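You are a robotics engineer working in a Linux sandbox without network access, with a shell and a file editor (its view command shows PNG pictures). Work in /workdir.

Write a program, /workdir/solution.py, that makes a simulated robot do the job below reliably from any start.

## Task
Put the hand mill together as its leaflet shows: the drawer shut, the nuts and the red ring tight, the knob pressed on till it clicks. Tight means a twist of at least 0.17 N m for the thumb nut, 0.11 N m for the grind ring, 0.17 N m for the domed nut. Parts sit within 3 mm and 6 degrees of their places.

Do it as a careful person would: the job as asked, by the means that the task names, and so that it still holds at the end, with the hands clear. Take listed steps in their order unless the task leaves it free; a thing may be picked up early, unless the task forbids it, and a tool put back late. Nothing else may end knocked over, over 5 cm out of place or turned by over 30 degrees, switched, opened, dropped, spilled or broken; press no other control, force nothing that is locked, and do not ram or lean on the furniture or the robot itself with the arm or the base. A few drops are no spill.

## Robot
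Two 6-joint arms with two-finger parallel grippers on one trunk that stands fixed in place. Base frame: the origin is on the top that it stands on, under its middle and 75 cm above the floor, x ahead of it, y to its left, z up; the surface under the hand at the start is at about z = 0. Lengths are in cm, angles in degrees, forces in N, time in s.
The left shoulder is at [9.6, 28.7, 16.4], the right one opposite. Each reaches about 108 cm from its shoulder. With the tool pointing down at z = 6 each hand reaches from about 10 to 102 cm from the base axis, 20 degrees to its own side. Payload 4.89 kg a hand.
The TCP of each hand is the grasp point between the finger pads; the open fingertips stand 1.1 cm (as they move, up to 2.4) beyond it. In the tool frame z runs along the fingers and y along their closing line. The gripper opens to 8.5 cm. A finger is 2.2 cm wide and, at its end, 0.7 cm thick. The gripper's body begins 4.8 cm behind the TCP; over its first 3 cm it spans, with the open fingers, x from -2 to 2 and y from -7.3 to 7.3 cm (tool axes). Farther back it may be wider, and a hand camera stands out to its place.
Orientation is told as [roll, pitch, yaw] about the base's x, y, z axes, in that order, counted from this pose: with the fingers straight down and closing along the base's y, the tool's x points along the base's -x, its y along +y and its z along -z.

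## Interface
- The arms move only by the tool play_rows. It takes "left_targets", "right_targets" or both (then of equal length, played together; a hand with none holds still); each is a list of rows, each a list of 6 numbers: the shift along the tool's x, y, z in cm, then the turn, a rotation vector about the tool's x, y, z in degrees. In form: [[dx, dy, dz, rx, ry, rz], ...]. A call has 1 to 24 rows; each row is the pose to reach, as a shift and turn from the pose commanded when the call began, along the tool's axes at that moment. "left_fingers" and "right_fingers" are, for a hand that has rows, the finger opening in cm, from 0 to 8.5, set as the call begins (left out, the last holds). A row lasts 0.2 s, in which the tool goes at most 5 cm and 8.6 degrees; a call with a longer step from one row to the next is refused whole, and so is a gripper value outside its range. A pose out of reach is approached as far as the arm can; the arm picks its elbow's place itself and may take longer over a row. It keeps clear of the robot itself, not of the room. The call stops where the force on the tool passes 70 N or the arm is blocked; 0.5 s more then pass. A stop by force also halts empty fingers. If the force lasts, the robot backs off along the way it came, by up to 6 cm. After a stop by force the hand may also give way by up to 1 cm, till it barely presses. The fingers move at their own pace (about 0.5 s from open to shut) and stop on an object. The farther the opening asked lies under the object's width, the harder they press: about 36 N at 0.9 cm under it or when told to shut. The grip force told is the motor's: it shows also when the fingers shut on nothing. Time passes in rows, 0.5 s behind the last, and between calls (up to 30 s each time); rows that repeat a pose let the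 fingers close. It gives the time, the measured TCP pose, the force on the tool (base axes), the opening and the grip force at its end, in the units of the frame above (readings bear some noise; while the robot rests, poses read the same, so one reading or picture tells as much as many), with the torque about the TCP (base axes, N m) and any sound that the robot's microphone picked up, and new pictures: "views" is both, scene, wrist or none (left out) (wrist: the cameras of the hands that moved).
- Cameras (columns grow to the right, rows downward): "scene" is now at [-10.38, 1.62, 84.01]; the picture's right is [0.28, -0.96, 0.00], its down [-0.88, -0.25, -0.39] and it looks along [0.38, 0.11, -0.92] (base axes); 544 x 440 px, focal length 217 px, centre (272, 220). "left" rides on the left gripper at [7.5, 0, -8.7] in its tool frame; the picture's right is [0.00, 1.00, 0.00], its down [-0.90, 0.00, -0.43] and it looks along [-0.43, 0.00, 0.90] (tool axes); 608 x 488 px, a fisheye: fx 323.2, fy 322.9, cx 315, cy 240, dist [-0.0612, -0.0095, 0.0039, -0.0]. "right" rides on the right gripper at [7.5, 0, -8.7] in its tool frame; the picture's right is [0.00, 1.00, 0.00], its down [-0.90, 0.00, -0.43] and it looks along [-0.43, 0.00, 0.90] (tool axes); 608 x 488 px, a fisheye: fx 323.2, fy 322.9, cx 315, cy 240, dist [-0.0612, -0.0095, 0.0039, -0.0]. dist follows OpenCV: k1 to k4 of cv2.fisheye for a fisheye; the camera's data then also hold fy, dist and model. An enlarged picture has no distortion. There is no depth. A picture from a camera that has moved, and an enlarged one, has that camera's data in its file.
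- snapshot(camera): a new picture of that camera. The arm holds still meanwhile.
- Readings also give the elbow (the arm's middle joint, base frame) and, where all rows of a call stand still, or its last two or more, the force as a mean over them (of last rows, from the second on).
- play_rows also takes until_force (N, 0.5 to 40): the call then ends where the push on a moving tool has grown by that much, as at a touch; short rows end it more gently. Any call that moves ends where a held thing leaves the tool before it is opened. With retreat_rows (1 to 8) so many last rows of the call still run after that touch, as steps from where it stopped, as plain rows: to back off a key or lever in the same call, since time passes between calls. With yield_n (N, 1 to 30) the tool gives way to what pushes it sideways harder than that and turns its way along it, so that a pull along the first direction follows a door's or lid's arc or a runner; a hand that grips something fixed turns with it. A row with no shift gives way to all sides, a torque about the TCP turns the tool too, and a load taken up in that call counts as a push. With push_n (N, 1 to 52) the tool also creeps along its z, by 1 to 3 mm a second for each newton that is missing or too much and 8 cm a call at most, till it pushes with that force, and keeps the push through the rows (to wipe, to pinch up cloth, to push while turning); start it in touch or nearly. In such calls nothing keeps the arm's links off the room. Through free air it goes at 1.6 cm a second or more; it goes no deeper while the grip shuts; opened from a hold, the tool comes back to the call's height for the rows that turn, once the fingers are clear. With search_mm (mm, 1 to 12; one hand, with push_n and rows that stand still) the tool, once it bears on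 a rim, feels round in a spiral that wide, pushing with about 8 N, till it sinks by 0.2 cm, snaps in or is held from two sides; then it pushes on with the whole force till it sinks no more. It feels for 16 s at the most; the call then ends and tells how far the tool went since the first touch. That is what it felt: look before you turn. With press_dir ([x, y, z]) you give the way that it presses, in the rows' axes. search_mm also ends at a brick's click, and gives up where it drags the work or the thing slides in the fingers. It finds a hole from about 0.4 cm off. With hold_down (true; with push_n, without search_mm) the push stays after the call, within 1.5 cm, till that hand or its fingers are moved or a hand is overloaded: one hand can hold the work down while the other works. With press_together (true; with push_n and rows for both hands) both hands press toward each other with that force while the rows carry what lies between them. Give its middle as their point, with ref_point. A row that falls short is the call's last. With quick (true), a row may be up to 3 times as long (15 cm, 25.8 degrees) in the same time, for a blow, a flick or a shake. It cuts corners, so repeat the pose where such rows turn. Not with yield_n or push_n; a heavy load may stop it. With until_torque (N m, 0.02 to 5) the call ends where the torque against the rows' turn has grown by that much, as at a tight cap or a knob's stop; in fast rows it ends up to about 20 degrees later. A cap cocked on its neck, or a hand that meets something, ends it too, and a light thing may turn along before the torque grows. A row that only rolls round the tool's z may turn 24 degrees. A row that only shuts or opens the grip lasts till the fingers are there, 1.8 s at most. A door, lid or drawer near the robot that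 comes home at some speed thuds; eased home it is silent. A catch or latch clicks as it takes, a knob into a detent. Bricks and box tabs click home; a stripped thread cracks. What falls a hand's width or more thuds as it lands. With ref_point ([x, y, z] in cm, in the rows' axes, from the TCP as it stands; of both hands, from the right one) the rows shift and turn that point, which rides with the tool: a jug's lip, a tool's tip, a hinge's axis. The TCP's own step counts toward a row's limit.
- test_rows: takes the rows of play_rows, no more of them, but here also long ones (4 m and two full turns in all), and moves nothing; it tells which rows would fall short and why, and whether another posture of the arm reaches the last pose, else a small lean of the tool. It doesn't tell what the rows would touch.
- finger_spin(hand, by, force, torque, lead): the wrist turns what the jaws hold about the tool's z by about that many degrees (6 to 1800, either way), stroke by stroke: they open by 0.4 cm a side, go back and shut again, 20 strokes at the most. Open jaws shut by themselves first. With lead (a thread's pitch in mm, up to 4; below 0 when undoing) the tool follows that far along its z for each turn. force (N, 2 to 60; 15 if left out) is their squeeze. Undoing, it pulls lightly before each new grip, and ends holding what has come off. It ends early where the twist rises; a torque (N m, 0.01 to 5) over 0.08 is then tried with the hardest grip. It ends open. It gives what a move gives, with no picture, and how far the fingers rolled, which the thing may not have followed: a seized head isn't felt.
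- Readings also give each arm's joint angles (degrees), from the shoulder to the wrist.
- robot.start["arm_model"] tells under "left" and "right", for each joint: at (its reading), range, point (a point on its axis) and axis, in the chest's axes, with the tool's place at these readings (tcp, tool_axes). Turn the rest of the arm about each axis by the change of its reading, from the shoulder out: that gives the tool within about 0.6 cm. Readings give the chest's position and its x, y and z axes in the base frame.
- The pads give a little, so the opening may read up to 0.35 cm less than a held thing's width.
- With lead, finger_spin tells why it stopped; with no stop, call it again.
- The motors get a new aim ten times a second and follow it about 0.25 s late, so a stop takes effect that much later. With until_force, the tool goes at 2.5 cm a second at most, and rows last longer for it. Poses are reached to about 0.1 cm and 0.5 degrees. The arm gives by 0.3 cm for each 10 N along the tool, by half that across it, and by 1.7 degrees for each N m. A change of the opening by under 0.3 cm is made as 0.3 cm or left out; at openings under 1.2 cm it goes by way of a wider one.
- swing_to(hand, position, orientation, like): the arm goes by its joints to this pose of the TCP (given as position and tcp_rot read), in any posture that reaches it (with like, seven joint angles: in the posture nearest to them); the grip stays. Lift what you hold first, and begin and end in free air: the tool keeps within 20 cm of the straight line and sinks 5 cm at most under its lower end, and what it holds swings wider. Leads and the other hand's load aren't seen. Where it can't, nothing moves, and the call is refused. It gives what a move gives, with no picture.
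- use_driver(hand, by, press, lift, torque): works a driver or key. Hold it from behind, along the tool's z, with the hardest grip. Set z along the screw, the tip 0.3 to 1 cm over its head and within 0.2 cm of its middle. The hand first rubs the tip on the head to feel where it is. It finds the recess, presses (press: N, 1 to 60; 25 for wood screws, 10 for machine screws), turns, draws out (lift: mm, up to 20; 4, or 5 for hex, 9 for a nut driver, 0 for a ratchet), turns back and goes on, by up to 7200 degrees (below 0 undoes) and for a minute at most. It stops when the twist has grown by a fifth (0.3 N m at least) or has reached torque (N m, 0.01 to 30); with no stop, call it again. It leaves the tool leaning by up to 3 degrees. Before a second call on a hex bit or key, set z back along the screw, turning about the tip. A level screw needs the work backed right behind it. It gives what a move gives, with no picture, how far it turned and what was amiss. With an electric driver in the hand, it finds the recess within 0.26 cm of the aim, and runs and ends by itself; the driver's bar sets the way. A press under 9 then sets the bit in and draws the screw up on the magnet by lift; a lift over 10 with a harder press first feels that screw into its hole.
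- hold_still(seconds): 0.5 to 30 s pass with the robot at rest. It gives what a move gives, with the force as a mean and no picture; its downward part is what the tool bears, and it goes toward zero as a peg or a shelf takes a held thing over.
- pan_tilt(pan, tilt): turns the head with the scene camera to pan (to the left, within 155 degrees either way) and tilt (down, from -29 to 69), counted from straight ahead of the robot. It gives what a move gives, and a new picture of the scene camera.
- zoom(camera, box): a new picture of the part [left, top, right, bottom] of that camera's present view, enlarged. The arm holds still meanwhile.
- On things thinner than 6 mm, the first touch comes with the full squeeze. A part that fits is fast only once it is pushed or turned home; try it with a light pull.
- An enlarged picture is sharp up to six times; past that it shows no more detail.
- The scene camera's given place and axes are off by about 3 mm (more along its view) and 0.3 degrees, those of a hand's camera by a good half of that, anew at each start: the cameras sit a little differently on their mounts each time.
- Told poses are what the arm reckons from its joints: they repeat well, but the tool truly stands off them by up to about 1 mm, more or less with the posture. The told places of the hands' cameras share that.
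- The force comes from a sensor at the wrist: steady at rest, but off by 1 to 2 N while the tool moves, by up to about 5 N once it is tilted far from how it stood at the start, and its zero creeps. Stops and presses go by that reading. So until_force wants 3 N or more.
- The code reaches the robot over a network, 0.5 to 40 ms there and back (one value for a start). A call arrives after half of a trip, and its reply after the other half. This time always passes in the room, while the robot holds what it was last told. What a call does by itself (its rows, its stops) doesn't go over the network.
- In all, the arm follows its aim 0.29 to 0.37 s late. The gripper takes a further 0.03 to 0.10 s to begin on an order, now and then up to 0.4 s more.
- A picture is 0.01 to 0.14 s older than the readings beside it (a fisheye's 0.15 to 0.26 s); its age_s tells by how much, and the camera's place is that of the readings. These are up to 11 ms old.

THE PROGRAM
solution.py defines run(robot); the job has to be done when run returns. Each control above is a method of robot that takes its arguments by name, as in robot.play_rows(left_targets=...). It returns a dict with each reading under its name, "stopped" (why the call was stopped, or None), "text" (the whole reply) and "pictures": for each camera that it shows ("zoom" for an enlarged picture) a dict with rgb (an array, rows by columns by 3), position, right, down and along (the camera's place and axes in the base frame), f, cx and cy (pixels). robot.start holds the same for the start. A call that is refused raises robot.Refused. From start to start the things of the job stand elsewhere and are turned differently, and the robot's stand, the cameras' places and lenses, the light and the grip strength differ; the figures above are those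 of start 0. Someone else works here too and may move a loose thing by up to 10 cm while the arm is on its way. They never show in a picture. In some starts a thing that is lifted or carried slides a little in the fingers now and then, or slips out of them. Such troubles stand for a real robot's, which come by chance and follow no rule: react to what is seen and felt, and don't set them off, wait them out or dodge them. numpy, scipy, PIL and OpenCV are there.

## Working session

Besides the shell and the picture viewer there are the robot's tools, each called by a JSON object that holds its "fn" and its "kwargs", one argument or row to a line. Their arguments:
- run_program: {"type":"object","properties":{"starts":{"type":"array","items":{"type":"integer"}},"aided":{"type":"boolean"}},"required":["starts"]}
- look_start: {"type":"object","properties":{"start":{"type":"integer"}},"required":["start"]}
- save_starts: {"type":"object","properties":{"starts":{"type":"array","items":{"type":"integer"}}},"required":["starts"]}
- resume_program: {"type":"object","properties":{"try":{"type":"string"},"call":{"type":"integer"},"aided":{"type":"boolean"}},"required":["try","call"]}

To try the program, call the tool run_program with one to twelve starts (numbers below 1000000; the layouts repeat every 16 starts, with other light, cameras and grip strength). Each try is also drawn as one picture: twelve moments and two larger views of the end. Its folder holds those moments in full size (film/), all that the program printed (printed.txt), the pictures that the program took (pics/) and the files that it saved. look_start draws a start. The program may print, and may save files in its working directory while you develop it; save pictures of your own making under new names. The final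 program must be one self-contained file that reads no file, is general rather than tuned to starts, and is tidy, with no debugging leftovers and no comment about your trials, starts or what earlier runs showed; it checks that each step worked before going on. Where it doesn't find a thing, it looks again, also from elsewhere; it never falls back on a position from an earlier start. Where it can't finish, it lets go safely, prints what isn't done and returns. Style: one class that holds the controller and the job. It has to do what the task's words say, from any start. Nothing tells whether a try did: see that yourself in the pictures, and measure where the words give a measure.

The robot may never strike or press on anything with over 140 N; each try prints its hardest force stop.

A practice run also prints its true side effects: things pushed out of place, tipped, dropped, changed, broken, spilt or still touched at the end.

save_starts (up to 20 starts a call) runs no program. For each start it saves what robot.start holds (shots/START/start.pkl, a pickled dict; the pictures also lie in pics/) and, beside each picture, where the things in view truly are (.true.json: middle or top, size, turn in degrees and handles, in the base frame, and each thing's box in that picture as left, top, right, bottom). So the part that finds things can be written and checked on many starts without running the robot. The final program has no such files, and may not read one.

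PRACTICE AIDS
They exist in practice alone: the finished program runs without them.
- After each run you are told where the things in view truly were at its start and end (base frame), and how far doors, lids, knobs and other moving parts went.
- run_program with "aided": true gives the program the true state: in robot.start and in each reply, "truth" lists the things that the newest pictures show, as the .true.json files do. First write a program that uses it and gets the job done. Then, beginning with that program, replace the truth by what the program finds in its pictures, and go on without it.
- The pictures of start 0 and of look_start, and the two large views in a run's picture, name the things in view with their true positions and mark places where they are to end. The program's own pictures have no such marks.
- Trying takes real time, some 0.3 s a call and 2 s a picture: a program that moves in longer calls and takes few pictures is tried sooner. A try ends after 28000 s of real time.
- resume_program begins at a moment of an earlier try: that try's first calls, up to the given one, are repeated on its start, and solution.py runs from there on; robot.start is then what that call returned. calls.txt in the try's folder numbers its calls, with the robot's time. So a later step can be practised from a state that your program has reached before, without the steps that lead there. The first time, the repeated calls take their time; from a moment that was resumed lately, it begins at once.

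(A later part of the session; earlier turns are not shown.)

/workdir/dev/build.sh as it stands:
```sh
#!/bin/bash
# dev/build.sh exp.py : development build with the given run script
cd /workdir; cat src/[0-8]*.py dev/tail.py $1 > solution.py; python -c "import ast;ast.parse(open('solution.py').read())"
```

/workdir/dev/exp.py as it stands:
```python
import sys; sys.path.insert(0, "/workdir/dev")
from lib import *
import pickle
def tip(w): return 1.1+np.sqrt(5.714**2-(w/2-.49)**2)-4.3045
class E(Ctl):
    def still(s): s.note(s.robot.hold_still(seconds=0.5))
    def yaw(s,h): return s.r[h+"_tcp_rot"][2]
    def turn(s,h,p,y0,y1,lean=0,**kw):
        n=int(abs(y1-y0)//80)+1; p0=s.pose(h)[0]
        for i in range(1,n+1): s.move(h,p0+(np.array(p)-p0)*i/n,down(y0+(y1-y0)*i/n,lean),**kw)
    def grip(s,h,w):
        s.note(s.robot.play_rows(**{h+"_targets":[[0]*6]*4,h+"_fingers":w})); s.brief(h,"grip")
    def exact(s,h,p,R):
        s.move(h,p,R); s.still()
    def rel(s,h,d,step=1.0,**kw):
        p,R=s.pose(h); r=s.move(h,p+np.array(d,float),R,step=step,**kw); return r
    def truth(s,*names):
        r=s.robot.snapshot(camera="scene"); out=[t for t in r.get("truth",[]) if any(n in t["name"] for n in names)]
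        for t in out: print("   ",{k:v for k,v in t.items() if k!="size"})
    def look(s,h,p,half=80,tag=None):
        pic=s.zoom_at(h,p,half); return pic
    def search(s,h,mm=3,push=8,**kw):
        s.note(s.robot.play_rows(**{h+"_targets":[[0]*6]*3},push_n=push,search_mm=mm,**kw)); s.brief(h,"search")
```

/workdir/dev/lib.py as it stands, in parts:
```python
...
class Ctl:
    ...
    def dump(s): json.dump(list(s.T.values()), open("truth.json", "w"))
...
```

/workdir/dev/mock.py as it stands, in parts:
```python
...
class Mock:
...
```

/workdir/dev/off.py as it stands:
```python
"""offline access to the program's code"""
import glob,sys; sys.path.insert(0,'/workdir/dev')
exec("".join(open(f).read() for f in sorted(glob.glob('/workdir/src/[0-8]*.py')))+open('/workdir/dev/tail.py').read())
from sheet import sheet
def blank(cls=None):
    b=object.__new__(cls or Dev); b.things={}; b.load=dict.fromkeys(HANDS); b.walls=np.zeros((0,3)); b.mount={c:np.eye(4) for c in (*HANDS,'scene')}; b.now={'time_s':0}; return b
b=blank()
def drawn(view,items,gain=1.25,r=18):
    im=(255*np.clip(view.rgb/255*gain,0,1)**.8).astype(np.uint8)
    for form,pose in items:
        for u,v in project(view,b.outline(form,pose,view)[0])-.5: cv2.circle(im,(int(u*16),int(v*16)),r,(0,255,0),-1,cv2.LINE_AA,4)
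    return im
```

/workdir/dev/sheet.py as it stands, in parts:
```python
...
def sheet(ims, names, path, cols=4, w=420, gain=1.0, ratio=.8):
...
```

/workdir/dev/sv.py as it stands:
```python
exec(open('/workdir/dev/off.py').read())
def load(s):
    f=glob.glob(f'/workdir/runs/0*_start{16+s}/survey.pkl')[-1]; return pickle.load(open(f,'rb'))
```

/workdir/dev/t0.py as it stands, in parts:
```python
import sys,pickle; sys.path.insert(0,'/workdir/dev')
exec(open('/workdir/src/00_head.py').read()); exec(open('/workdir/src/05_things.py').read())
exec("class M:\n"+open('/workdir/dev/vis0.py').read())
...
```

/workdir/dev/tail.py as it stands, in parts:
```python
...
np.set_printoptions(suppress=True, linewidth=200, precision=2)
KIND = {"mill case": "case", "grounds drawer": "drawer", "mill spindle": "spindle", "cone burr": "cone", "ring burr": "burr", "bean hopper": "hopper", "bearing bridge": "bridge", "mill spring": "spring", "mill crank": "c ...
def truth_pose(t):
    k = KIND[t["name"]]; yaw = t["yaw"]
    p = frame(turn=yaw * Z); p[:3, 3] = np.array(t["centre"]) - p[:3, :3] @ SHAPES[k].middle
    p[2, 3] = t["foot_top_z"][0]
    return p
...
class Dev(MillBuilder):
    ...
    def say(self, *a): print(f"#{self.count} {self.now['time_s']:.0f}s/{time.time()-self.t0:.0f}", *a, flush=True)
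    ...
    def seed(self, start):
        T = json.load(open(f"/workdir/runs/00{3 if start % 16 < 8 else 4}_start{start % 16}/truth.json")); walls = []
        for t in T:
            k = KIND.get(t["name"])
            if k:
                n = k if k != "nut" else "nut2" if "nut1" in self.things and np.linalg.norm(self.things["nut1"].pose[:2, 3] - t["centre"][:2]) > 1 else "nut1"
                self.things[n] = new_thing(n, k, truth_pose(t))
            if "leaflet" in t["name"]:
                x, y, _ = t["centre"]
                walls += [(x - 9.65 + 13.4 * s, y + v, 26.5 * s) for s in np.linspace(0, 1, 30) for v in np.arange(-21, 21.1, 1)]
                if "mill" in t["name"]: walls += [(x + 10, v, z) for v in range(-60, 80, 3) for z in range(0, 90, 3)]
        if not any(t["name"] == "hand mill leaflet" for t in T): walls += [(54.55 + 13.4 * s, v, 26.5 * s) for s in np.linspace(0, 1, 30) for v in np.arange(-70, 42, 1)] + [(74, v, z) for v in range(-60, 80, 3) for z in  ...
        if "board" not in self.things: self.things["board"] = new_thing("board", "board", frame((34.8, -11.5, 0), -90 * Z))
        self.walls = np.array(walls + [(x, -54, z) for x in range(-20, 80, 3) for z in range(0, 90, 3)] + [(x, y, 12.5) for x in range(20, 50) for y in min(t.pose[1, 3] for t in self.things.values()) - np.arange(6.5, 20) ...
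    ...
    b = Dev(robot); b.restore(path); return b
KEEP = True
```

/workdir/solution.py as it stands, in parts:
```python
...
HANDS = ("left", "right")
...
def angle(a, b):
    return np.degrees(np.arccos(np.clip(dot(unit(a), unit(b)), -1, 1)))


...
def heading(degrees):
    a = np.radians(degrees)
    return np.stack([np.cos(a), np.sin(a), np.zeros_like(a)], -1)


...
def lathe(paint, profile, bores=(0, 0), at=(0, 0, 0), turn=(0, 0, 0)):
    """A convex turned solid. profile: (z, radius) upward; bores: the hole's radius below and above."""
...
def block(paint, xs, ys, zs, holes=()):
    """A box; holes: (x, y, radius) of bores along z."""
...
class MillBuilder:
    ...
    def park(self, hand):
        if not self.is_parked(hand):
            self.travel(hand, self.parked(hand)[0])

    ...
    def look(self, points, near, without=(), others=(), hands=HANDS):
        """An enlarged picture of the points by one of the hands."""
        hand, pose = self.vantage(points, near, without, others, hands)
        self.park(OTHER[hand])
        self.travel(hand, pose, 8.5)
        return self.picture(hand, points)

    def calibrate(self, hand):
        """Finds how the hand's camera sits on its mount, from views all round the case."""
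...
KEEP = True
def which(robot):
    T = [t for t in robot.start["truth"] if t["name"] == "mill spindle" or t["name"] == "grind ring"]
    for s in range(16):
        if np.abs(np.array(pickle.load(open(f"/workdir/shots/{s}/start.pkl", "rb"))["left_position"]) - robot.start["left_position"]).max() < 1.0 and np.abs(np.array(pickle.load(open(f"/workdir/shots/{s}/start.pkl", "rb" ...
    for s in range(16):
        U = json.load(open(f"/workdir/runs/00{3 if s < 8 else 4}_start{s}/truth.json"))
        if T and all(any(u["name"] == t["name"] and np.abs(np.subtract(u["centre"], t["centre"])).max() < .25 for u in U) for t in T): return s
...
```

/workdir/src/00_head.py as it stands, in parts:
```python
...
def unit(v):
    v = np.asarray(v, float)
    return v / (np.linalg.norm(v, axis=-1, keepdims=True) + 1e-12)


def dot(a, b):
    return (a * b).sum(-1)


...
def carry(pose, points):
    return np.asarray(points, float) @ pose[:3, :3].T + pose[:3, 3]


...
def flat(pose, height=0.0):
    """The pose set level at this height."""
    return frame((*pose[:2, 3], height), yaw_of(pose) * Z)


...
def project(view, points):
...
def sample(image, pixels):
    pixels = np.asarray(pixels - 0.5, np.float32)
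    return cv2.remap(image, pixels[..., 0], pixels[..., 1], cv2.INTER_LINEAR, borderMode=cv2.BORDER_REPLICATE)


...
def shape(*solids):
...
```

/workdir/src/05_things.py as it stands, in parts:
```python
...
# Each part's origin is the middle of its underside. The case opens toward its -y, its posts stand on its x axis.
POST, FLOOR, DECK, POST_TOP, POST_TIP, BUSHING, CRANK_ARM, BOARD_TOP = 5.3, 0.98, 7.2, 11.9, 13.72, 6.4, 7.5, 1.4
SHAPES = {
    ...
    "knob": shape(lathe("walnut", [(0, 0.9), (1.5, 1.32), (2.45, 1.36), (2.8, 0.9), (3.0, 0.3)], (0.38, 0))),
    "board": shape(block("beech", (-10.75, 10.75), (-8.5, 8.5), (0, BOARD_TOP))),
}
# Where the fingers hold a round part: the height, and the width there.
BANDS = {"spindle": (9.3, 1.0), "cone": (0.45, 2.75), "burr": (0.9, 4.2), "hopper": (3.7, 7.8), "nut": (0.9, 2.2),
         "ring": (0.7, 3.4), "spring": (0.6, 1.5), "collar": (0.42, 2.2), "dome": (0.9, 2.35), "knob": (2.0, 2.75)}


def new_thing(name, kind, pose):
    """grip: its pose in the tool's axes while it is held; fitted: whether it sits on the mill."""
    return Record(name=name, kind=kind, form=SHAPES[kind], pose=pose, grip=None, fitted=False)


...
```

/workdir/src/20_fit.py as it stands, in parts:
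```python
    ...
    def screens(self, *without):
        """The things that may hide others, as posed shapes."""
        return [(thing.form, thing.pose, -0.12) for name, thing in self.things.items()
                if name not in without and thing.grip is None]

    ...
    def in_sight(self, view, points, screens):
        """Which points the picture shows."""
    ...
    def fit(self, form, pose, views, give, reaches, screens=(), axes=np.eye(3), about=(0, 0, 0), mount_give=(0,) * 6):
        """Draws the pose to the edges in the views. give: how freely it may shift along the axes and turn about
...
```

View /workdir/pics/a.png

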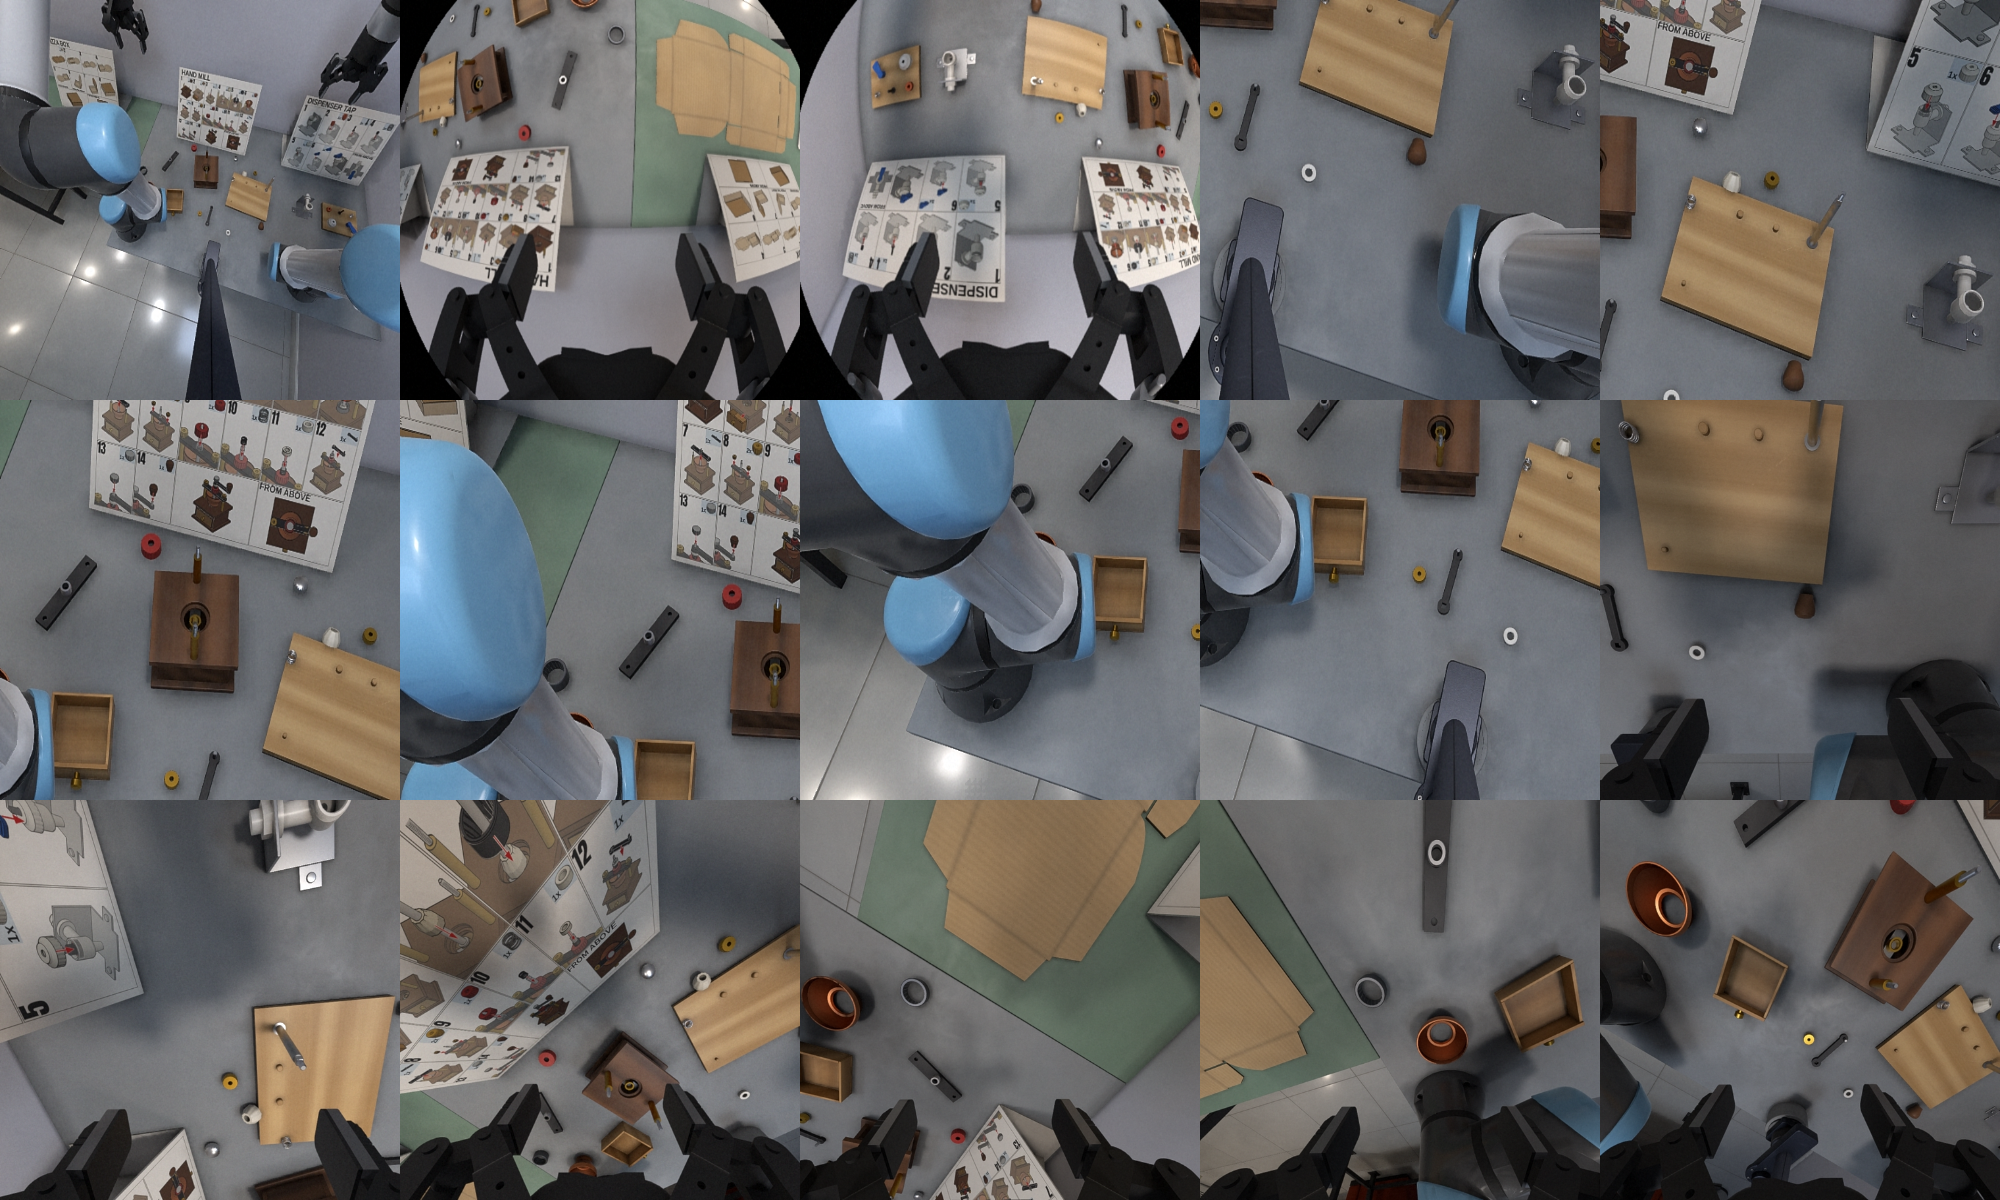

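```bash
cd /workdir
cat >> dev/sv.py <<'EOF'
def true_things(d):
    out={}
    for t in d['truth']:
        k=KIND.get(t['name'])
        if k:
            n=k if k!='nut' else 'nut2' if 'nut1' in out else 'nut1'
            out[n]=new_thing(n,k,truth_pose(t)); out[n].tilt=t['tilt']; out[n].centre=np.array(t['centre'])
    return out
LAY=[s for s in range(16) if glob.glob(f'/workdir/runs/0*_start{16+s}/survey.pkl')]
def rect(v,P): return sample(v.rgb,project(v,P))
EOF
cat > dev/t10.py <<'EOF'
exec(open('/workdir/dev/sv.py').read())
rows={}; ims=[]
for s in LAY:
    d=load(s); b.things=true_things(d)
    B=b.things['board']; g=np.stack(np.meshgrid(np.arange(-12,12,.06),np.arange(10,-10,-.06)),-1)
    P=carry(flat(B.pose),np.dstack([g,np.full(g.shape[:2],1.4)])); ims.append(rect(d['scene'][1],P))
    tab=[]
    for v in d['scene']+d['hand']:
        G=np.array([(x,y,0) for x in np.arange(10,50,1.) for y in np.arange(-25,40,1.)])
        G=G[b.in_sight(v,G,[(t.form,t.pose,.8) for t in b.things.values()])]
        if len(G)<60: continue
        table=np.median(sample(v.rgb,project(v,G)[None])[0],0); tab.append(table)
        for n,t in b.things.items():
            if t.tilt>5: continue
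            pose,share=b.fit(t.form,t.pose,[v],(.5,.5,.01,.01,.01,0),(.6,.4,.25),b.screens(n))
            sk=t.form.skin; Q=carry(pose,sk[:,:3]); N=sk[:,3:6]@pose[:3,:3].T; c=dot(unit(v.pose[:3,3]-Q),N)
            ok=(c>.3)&b.in_sight(v,Q,b.screens(n)+[(t.form,pose,-.015)])&(t.form.paints==t.form.paints[0])
            if ok.sum()>8 and share>.4:
                col=sample(v.rgb,project(v,Q[ok])[None])[0]/table+1e-3; l=np.log(col)
                rows.setdefault(t.kind,[]).append(np.median(np.column_stack([l[:,0]-l[:,1],l[:,1]-l[:,2],np.log(col.mean(1))]),0))
    print(s,np.round(tab[0]),np.round(tab[2]),np.round(tab[-2]),np.round(tab[-1]), [np.round(np.median(v.rgb.reshape(-1,3),0)) for v in d['start']])
for k,r in rows.items(): print(k,len(r),*np.percentile(r,(5,50,95),axis=0).T)
sheet(ims,LAY,'/workdir/pics/a.png',cols=5,w=400)
EOF
python dev/t10.py
```

```text
0 [104. 107. 109.] [110. 112. 111.] [109. 115. 116.] [103. 110. 113.] [array([102., 108., 110.]), array([101., 107., 108.]), array([123., 124., 112.])]
1 [121. 128. 129.] [120. 124. 124.] [130. 133. 137.] [127. 130. 134.] [array([119., 129., 127.]), array([101., 101.,  98.]), array([130., 132., 122.])]
2 [87. 90. 94.] [82. 85. 87.] [87. 91. 93.] [71. 75. 75.] [array([ 91.,  95., 100.]), array([85., 84., 78.]), array([ 97., 103.,  92.])]
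3 [125. 126. 131.] [123. 124. 127.] [115. 112. 112.] [110. 109. 111.] [array([125., 128., 131.]), array([105., 101.,  98.]), array([108., 121., 117.])]
4 [80. 84. 92.] [80. 83. 89.] [81. 86. 91.] [ 87.  93. 102.] [array([ 91.,  97., 107.]), array([94., 94., 98.]), array([ 95., 101.,  99.])]
5 [ 97. 101. 102.] [92. 95. 95.] [96. 96. 95.] [ 99. 100. 100.] [array([91., 96., 97.]), array([93., 93., 91.]), array([105., 105.,  87.])]
6 [114. 118. 121.] [110. 114. 116.] [113. 118. 119.] [115. 122. 126.] [array([110., 118., 120.]), array([109., 110., 109.]), array([118., 124., 114.])]
7 [105. 116. 127.] [100. 110. 119.] [75. 79. 85.] [ 77.  92. 104.] [array([106., 118., 130.]), array([ 83.,  96., 101.]), array([72., 76., 69.])]
8 [112. 109. 109.] [105. 101. 100.] [126. 121. 119.] [117. 116. 115.] [array([104., 102., 103.]), array([117., 113., 106.]), array([111., 106.,  90.])]
9 [114. 116. 115.] [112. 113. 113.] [128. 123. 123.] [ 95.  99. 103.] [array([110., 112., 114.]), array([108., 108., 104.]), array([122., 119., 101.])]
10 [113. 117. 123.] [108. 111. 116.] [104. 105. 108.] [103. 104. 106.] [array([114., 119., 124.]), array([116., 111., 107.]), array([114., 114., 104.])]
11 [90. 92. 94.] [ 97.  99. 100.] [118. 122. 125.] [ 99. 104. 107.] [array([ 99., 104., 108.]), array([106., 110., 117.]), array([94., 97., 88.])]
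13 [121. 116. 115.] [119. 114. 112.] [147. 136. 129.] [109. 106. 106.] [array([119., 117., 118.]), array([127., 119., 110.]), array([143., 133., 106.])]
14 [ 92.  97. 103.] [88. 91. 97.] [ 85.  94. 103.] [99. 93. 91.] [array([107., 113., 122.]), array([104.,  96.,  89.]), array([ 94., 103., 100.])]
15 [106. 112. 119.] [106. 112. 116.] [115. 124. 131.] [91. 91. 93.] [array([108., 117., 123.]), array([96., 92., 90.]), array([107., 113., 107.])]
case 142 [0.28 0.34 0.41] [0.19 0.27 0.33] [-1.65 -0.69 -0.38]
spindle 76 [0.03 0.18 0.23] [0.02 0.24 0.38] [-0.55 -0.38 -0.28]
spring 83 [-0.01  0.01  0.11] [-0.03  0.    0.12] [-0.49 -0.21 -0.04]
collar 65 [0.01 0.03 0.05] [0.02 0.04 0.06] [-0.12  0.49  0.63]
nut 148 [0.13 0.27 0.31] [0.46 0.98 1.15] [-0.79 -0.41  0.57]
ring 87 [0.58 0.94 1.07] [-0.    0.06  0.22] [-0.99 -0.37 -0.09]
knob 71 [0.3  0.35 0.4 ] [0.21 0.28 0.38] [-1.47 -0.6  -0.54]
board 122 [0.21 0.23 0.25] [0.32 0.38 0.4 ] [-0.2   0.06  0.16]
crank 93 [-0.02  0.02  0.05] [-0.05 -0.01  0.02] [-1.56 -0.92 -0.6 ]
dome 75 [-0.01  0.02  0.06] [-0.02  0.01  0.04] [-0.33 -0.19 -0.08]
drawer 114 [0.25 0.3  0.34] [0.33 0.43 0.5 ] [-0.88 -0.44 -0.14]
cone 84 [0.03 0.05 0.12] [0.06 0.09 0.18] [-0.25 -0.04  0.11]
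burr 85 [-0.03 -0.01  0.03] [-0.06 -0.03  0.01] [-1.34 -1.17  0.09]
bridge 89 [0.01 0.04 0.07] [-0.02  0.01  0.04] [-1.17 -0.8  -0.47]
hopper 78 [0.15 0.47 0.6 ] [0.07 0.39 0.54] [-1.51 -0.83  0.24]
```

View /workdir/pics/a.png

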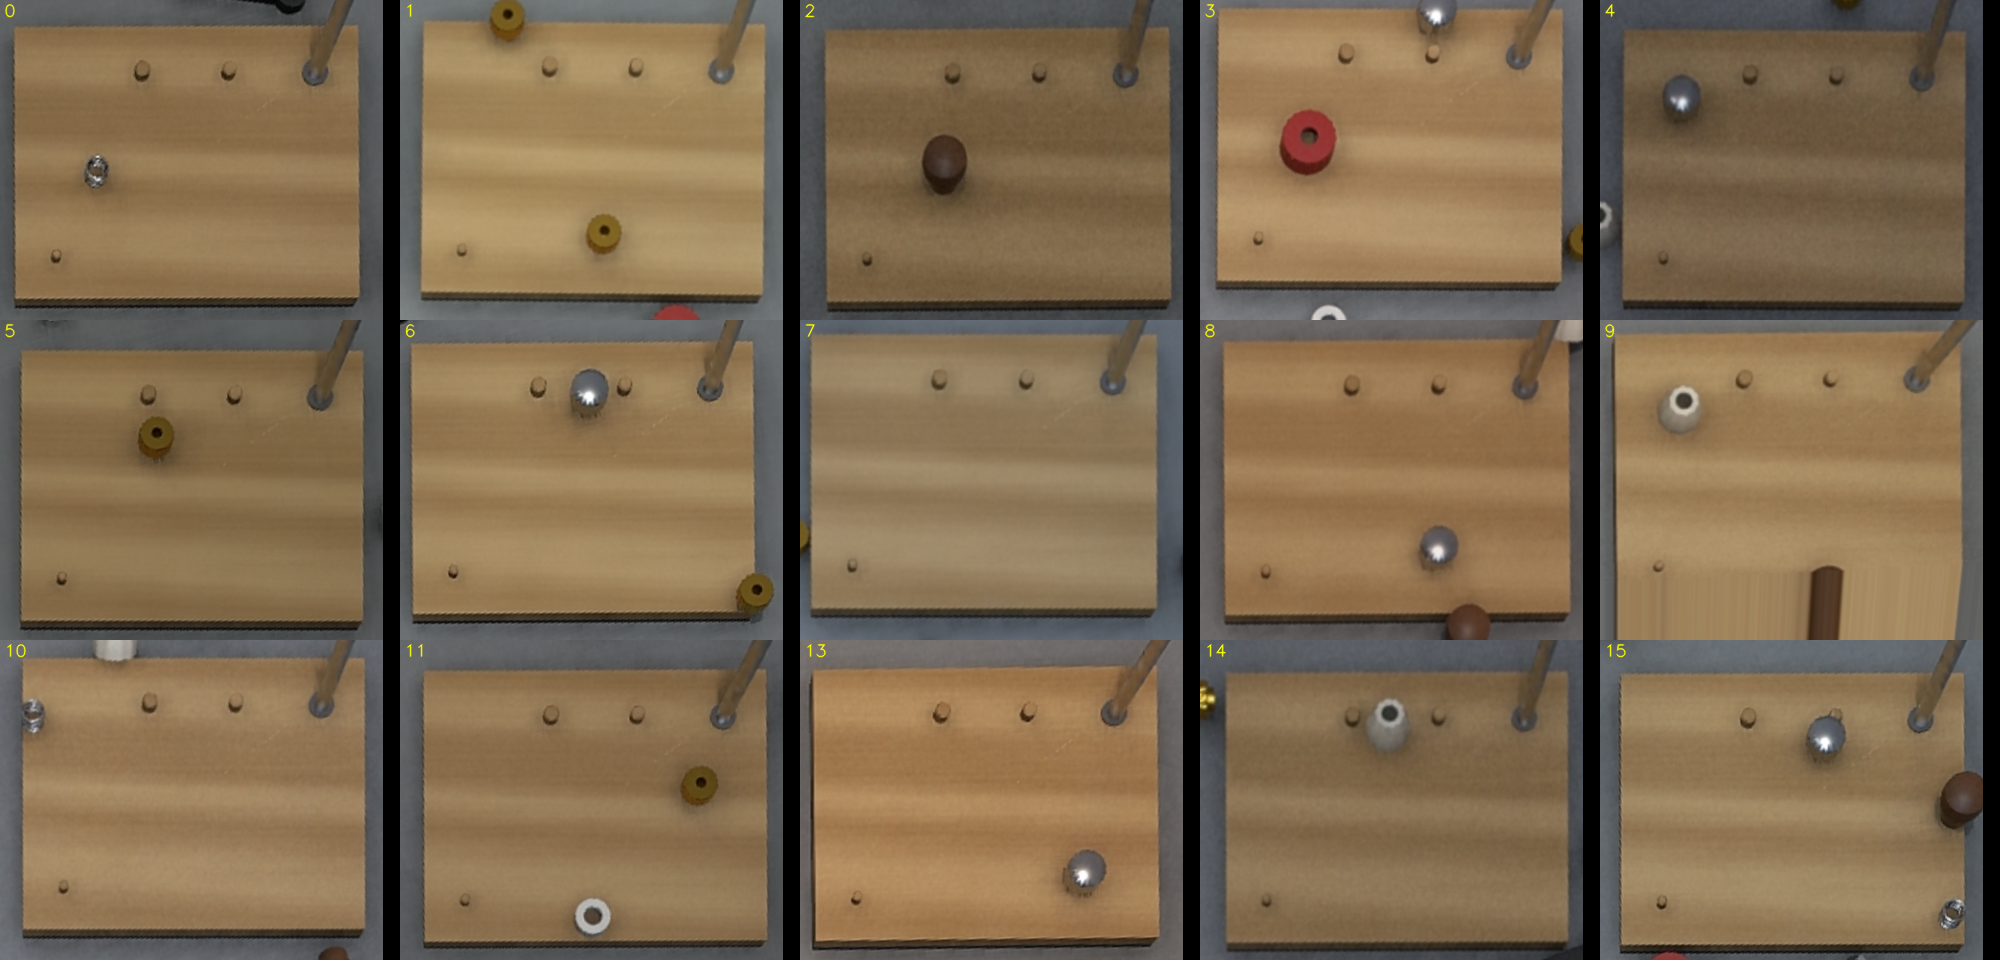

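```bash
cd /workdir; python - <<'EOF'
import json,pickle,glob,numpy as np
from types import SimpleNamespace
import os
os.makedirs('dev/truth',exist_ok=True)
for s in range(16):
    f=glob.glob(f'runs/02[78]_start{16+s}/survey.pkl')
    if f: T=pickle.load(open(f[0],'rb'))['truth']
    else:
        T=[]
        for t in json.load(open('runs/004_start12/truth.json')):
            if not any(u['name']==t['name'] and (t['name']!='thumb nut' or np.abs(np.subtract(u['centre'],t['centre'])).max()<1) for u in T): T.append(t)
    json.dump(T,open(f'dev/truth/{s}.json','w')); print(s,len(T),[(t['name'],t['tilt']) for t in T if t['tilt']>3],[(t['centre'],t['yaw'],t['size']) for t in T if 'leaflet' in t['name']])
s=open('src/05_things.py').read()
s=s.replace('''    "board": shape(block("beech", (-10.75, 10.75), (-8.5, 8.5), (0, BOARD_TOP))),
''','''    "board": shape(
        block("beech", (-10.75, 10.75), (-8.5, 8.5), (0, BOARD_TOP)),
        *(lathe("beech", [(BOARD_TOP, r), (2.1, r)], at=(x, y, 0))
          for x, y, r in ((-2.7, 5.5, 0.45), (2.7, 5.5, 0.42), (-8.05, -6.0, 0.28)))),
    "leaflet": shape(block("paper", (-14.85, 14.85), (-21, 21), (0, 0.1))),
''').replace('"slate"','"black"').replace("7.2, 11.9, 13.72","7.2, 11.8, 13.72")
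open('src/05_things.py','w').write(s)
s=open('dev/tail.py').read()
s=s.replace('''f"/workdir/runs/00{3 if start % 16 < 8 else 4}_start{start % 16}/truth.json"''','''f"/workdir/dev/truth/{start % 16}.json"''')
s=s.replace('''KEEP = True''','''def which(robot):
    T = [t for t in robot.start["truth"] if t["name"] in KIND]
    for s in range(16):
        U = json.load(open(f"/workdir/dev/truth/{s}.json"))
        if all(any(u["name"] == t["name"] and np.abs(np.subtract(u["centre"], t["centre"])).max() < .35 for u in U) for t in T): return s
KEEP = True''')
open('dev/tail.py','w').write(s)
EOF
cat > dev/e6.py <<'EOF'
KEEP = False
def collect(b):
    out = {}
    for h in HANDS: b.park(h)
    for h in HANDS:
        try: b.calibrate(h)
        except RuntimeError as e: b.say("calibrate", h, e)
    for n, t in sorted(b.things.items(), key=lambda i: i[1].pose[1, 3]):
        if n == "board": continue
        c = carry(t.pose, t.form.middle); P = c + (t.form.size + 1.5) * np.vstack([heading(np.arange(0, 360, 45)) * (.5 if n == "spindle" else 1), Z * .8, -Z * .3 if n != "spindle" else -Z])
        try:
            v = b.look(P, 21 + t.form.size, [n]); out[n] = [v, b.look(P, 21 + t.form.size, [n], [v], (v.camera,))]
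        except RuntimeError as e: b.say(n, e)
    return out
def run(robot):
    b = Dev(robot); s = which(robot); b.seed(s)
    out = {"start": [Record(**vars(v)) for v in b.lens.values()], "layout": s}
    out["close"] = collect(b); out["mount"] = b.mount
    pickle.dump(out, open("close.pkl", "wb"))
EOF
dev/build.sh dev/e6.py; cat > dev/t8.py <<'EOF'
exec(open("/workdir/solution.py").read())
from mock import Mock
for s in (12,15):
    m=Mock(globals(),s); b=Dev(m); b.seed(s); b.trace=lambda *a:None; out=collect(b); b.say(s,{n:v[0].camera[0]+str(round(angle(v[0].pose[:3,2],v[1].pose[:3,2]))) for n,v in out.items()})
EOF
python dev/t8.py
```

```text
#13 26s/1 calibrate left the left camera could not be checked on the case
#27 65s/7 calibrate right the right camera could not be checked on the case
#89 167s/19 hopper there is no place to look from
#89 167s/19 12 {'knob': 'r50', 'ring': 'r50', 'dome': 'r50', 'spindle': 'r50', 'nut2': 'r50', 'nut1': 'r50', 'crank': 'l50', 'spring': 'l50', 'case': 'l42', 'collar': 'l48', 'cone': 'l46', 'drawer': 'l25', 'burr': 'l37', 'bridge': 'l0'}
#13 22s/20 calibrate left the left camera could not be checked on the case
#24 44s/21 calibrate right the right camera could not be checked on the case
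#97 188s/34 15 {'knob': 'r50', 'spring': 'r50', 'spindle': 'r50', 'collar': 'r50', 'dome': 'r50', 'crank': 'l50', 'cone': 'l50', 'ring': 'l50', 'nut1': 'l50', 'hopper': 'l50', 'case': 'l50', 'nut2': 'l50', 'drawer': 'l51', 'bridge': 'l50', 'burr': 'l50'}Traceback (most recent call last):
  File "<stdin>", line 12, in <module>
KeyError: 'tilt'
```

```bash
cd /workdir; python - <<'EOF'
import json,pickle,glob,numpy as np
from types import SimpleNamespace
import os
os.makedirs('dev/truth',exist_ok=True)
for s in range(16):
    f=glob.glob(f'runs/02[78]_start{16+s}/survey.pkl')
    if f: T=pickle.load(open(f[0],'rb'))['truth']
    else:
        T=[]
        for t in json.load(open('runs/004_start12/truth.json')):
            if not any(u['name']==t['name'] and (t['name']!='thumb nut' or np.abs(np.subtract(u['centre'],t['centre'])).max()<1) for u in T): T.append(t)
    json.dump(T,open(f'dev/truth/{s}.json','w')); print(s,len(T),[(t['name'],t['tilt']) for t in T if t.get('tilt',0)>3 and 'leaf' not in t['name']],[(t['centre'],t['yaw']) for t in T if 'leaflet' in t['name']])
s=open('src/05_things.py').read()
s=s.replace('''    "board": shape(block("beech", (-10.75, 10.75), (-8.5, 8.5), (0, BOARD_TOP))),
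''','''    "board": shape(
        block("beech", (-10.75, 10.75), (-8.5, 8.5), (0, BOARD_TOP)),
        *(lathe("beech", [(BOARD_TOP, r), (2.1, r)], at=(x, y, 0))
          for x, y, r in ((-2.7, 5.5, 0.45), (2.7, 5.5, 0.42), (-8.05, -6.0, 0.28)))),
    "leaflet": shape(block("paper", (-14.85, 14.85), (-21, 21), (0, 0.1))),
''').replace('"slate"','"black"').replace("7.2, 11.9, 13.72","7.2, 11.8, 13.72")
open('src/05_things.py','w').write(s)
s=open('dev/tail.py').read()
s=s.replace('''f"/workdir/runs/00{3 if start % 16 < 8 else 4}_start{start % 16}/truth.json"''','''f"/workdir/dev/truth/{start % 16}.json"''')
s=s.replace('''KEEP = True''','''def which(robot):
    T = [t for t in robot.start["truth"] if t["name"] in KIND]
    for s in range(16):
        U = json.load(open(f"/workdir/dev/truth/{s}.json"))
        if all(any(u["name"] == t["name"] and np.abs(np.subtract(u["centre"], t["centre"])).max() < .35 for u in U) for t in T): return s
KEEP = True''')
open('dev/tail.py','w').write(s)
EOF
dev/build.sh dev/e6.py; python dev/t8.py
```

```text
0 19 [] [([64.2, -50.0, 13.3], -90.0), ([64.2, 13.0, 13.3], -90.0)]
1 19 [] [([64.2, 18.0, 13.3], -90.0), ([64.2, -45.0, 13.3], -90.0)]
2 19 [] [([64.2, -45.0, 13.3], -90.0), ([64.8, 18.1, 13.3], -91.0)]
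3 18 [('spring collar', 180)] [([64.1, 19.9, 13.3], -89.0)]
4 19 [('crank knob', 74)] [([63.8, 17.4, 13.3], -91.0), ([64.2, -45.0, 13.3], -90.0)]
5 18 [] [([64.2, 13.0, 13.3], -90.0)]
6 18 [] [([64.2, 13.0, 13.3], -90.0)]
7 18 [] [([64.2, 13.0, 13.3], -90.0)]
8 18 [('cone burr', 38)] [([64.3, 6.8, 13.3], -90.0)]
9 19 [] [([65.1, 11.6, 13.3], -89.0), ([64.2, -50.0, 13.3], -90.0)]
10 18 [('cone burr', 39), ('crank knob', 74)] [([64.2, 13.0, 13.3], -90.0)]
11 19 [] [([54.4, 9.4, 13.3], -90.0), ([54.2, -50.0, 13.3], -90.0)]
12 18 [('domed nut', 40)] [([64.1, 33.9, 13.3], -90.0), ([64.2, -30.0, 13.3], -90.0)]
13 18 [] [([64.2, 12.9, 13.3], -91.0)]
14 19 [('thumb nut', 90), ('domed nut', 180)] [([64.2, -45.0, 13.3], -90.0), ([63.2, 21.0, 13.3], -89.0)]
15 18 [] [([64.2, 13.0, 13.3], -90.0)]
#13 26s/1 calibrate left the left camera could not be checked on the case
#27 65s/7 calibrate right the right camera could not be checked on the case
#89 167s/19 hopper there is no place to look from
#89 167s/19 12 {'knob': 'r50', 'ring': 'r50', 'dome': 'r50', 'spindle': 'r50', 'nut2': 'r50', 'nut1': 'r50', 'crank': 'l50', 'spring': 'l50', 'case': 'l42', 'collar': 'l48', 'cone': 'l46', 'drawer': 'l25', 'burr': 'l37', 'bridge': 'l0'}
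#13 22s/20 calibrate left the left camera could not be checked on the case
#24 44s/21 calibrate right the right camera could not be checked on the case
#97 184s/35 15 {'knob': 'r50', 'spring': 'r50', 'spindle': 'r50', 'collar': 'r50', 'dome': 'r50', 'crank': 'l50', 'cone': 'l50', 'ring': 'l50', 'nut1': 'l50', 'hopper': 'l50', 'case': 'l50', 'nut2': 'l50', 'drawer': 'l51', 'bridge': 'l50', 'burr': 'l50'}
```

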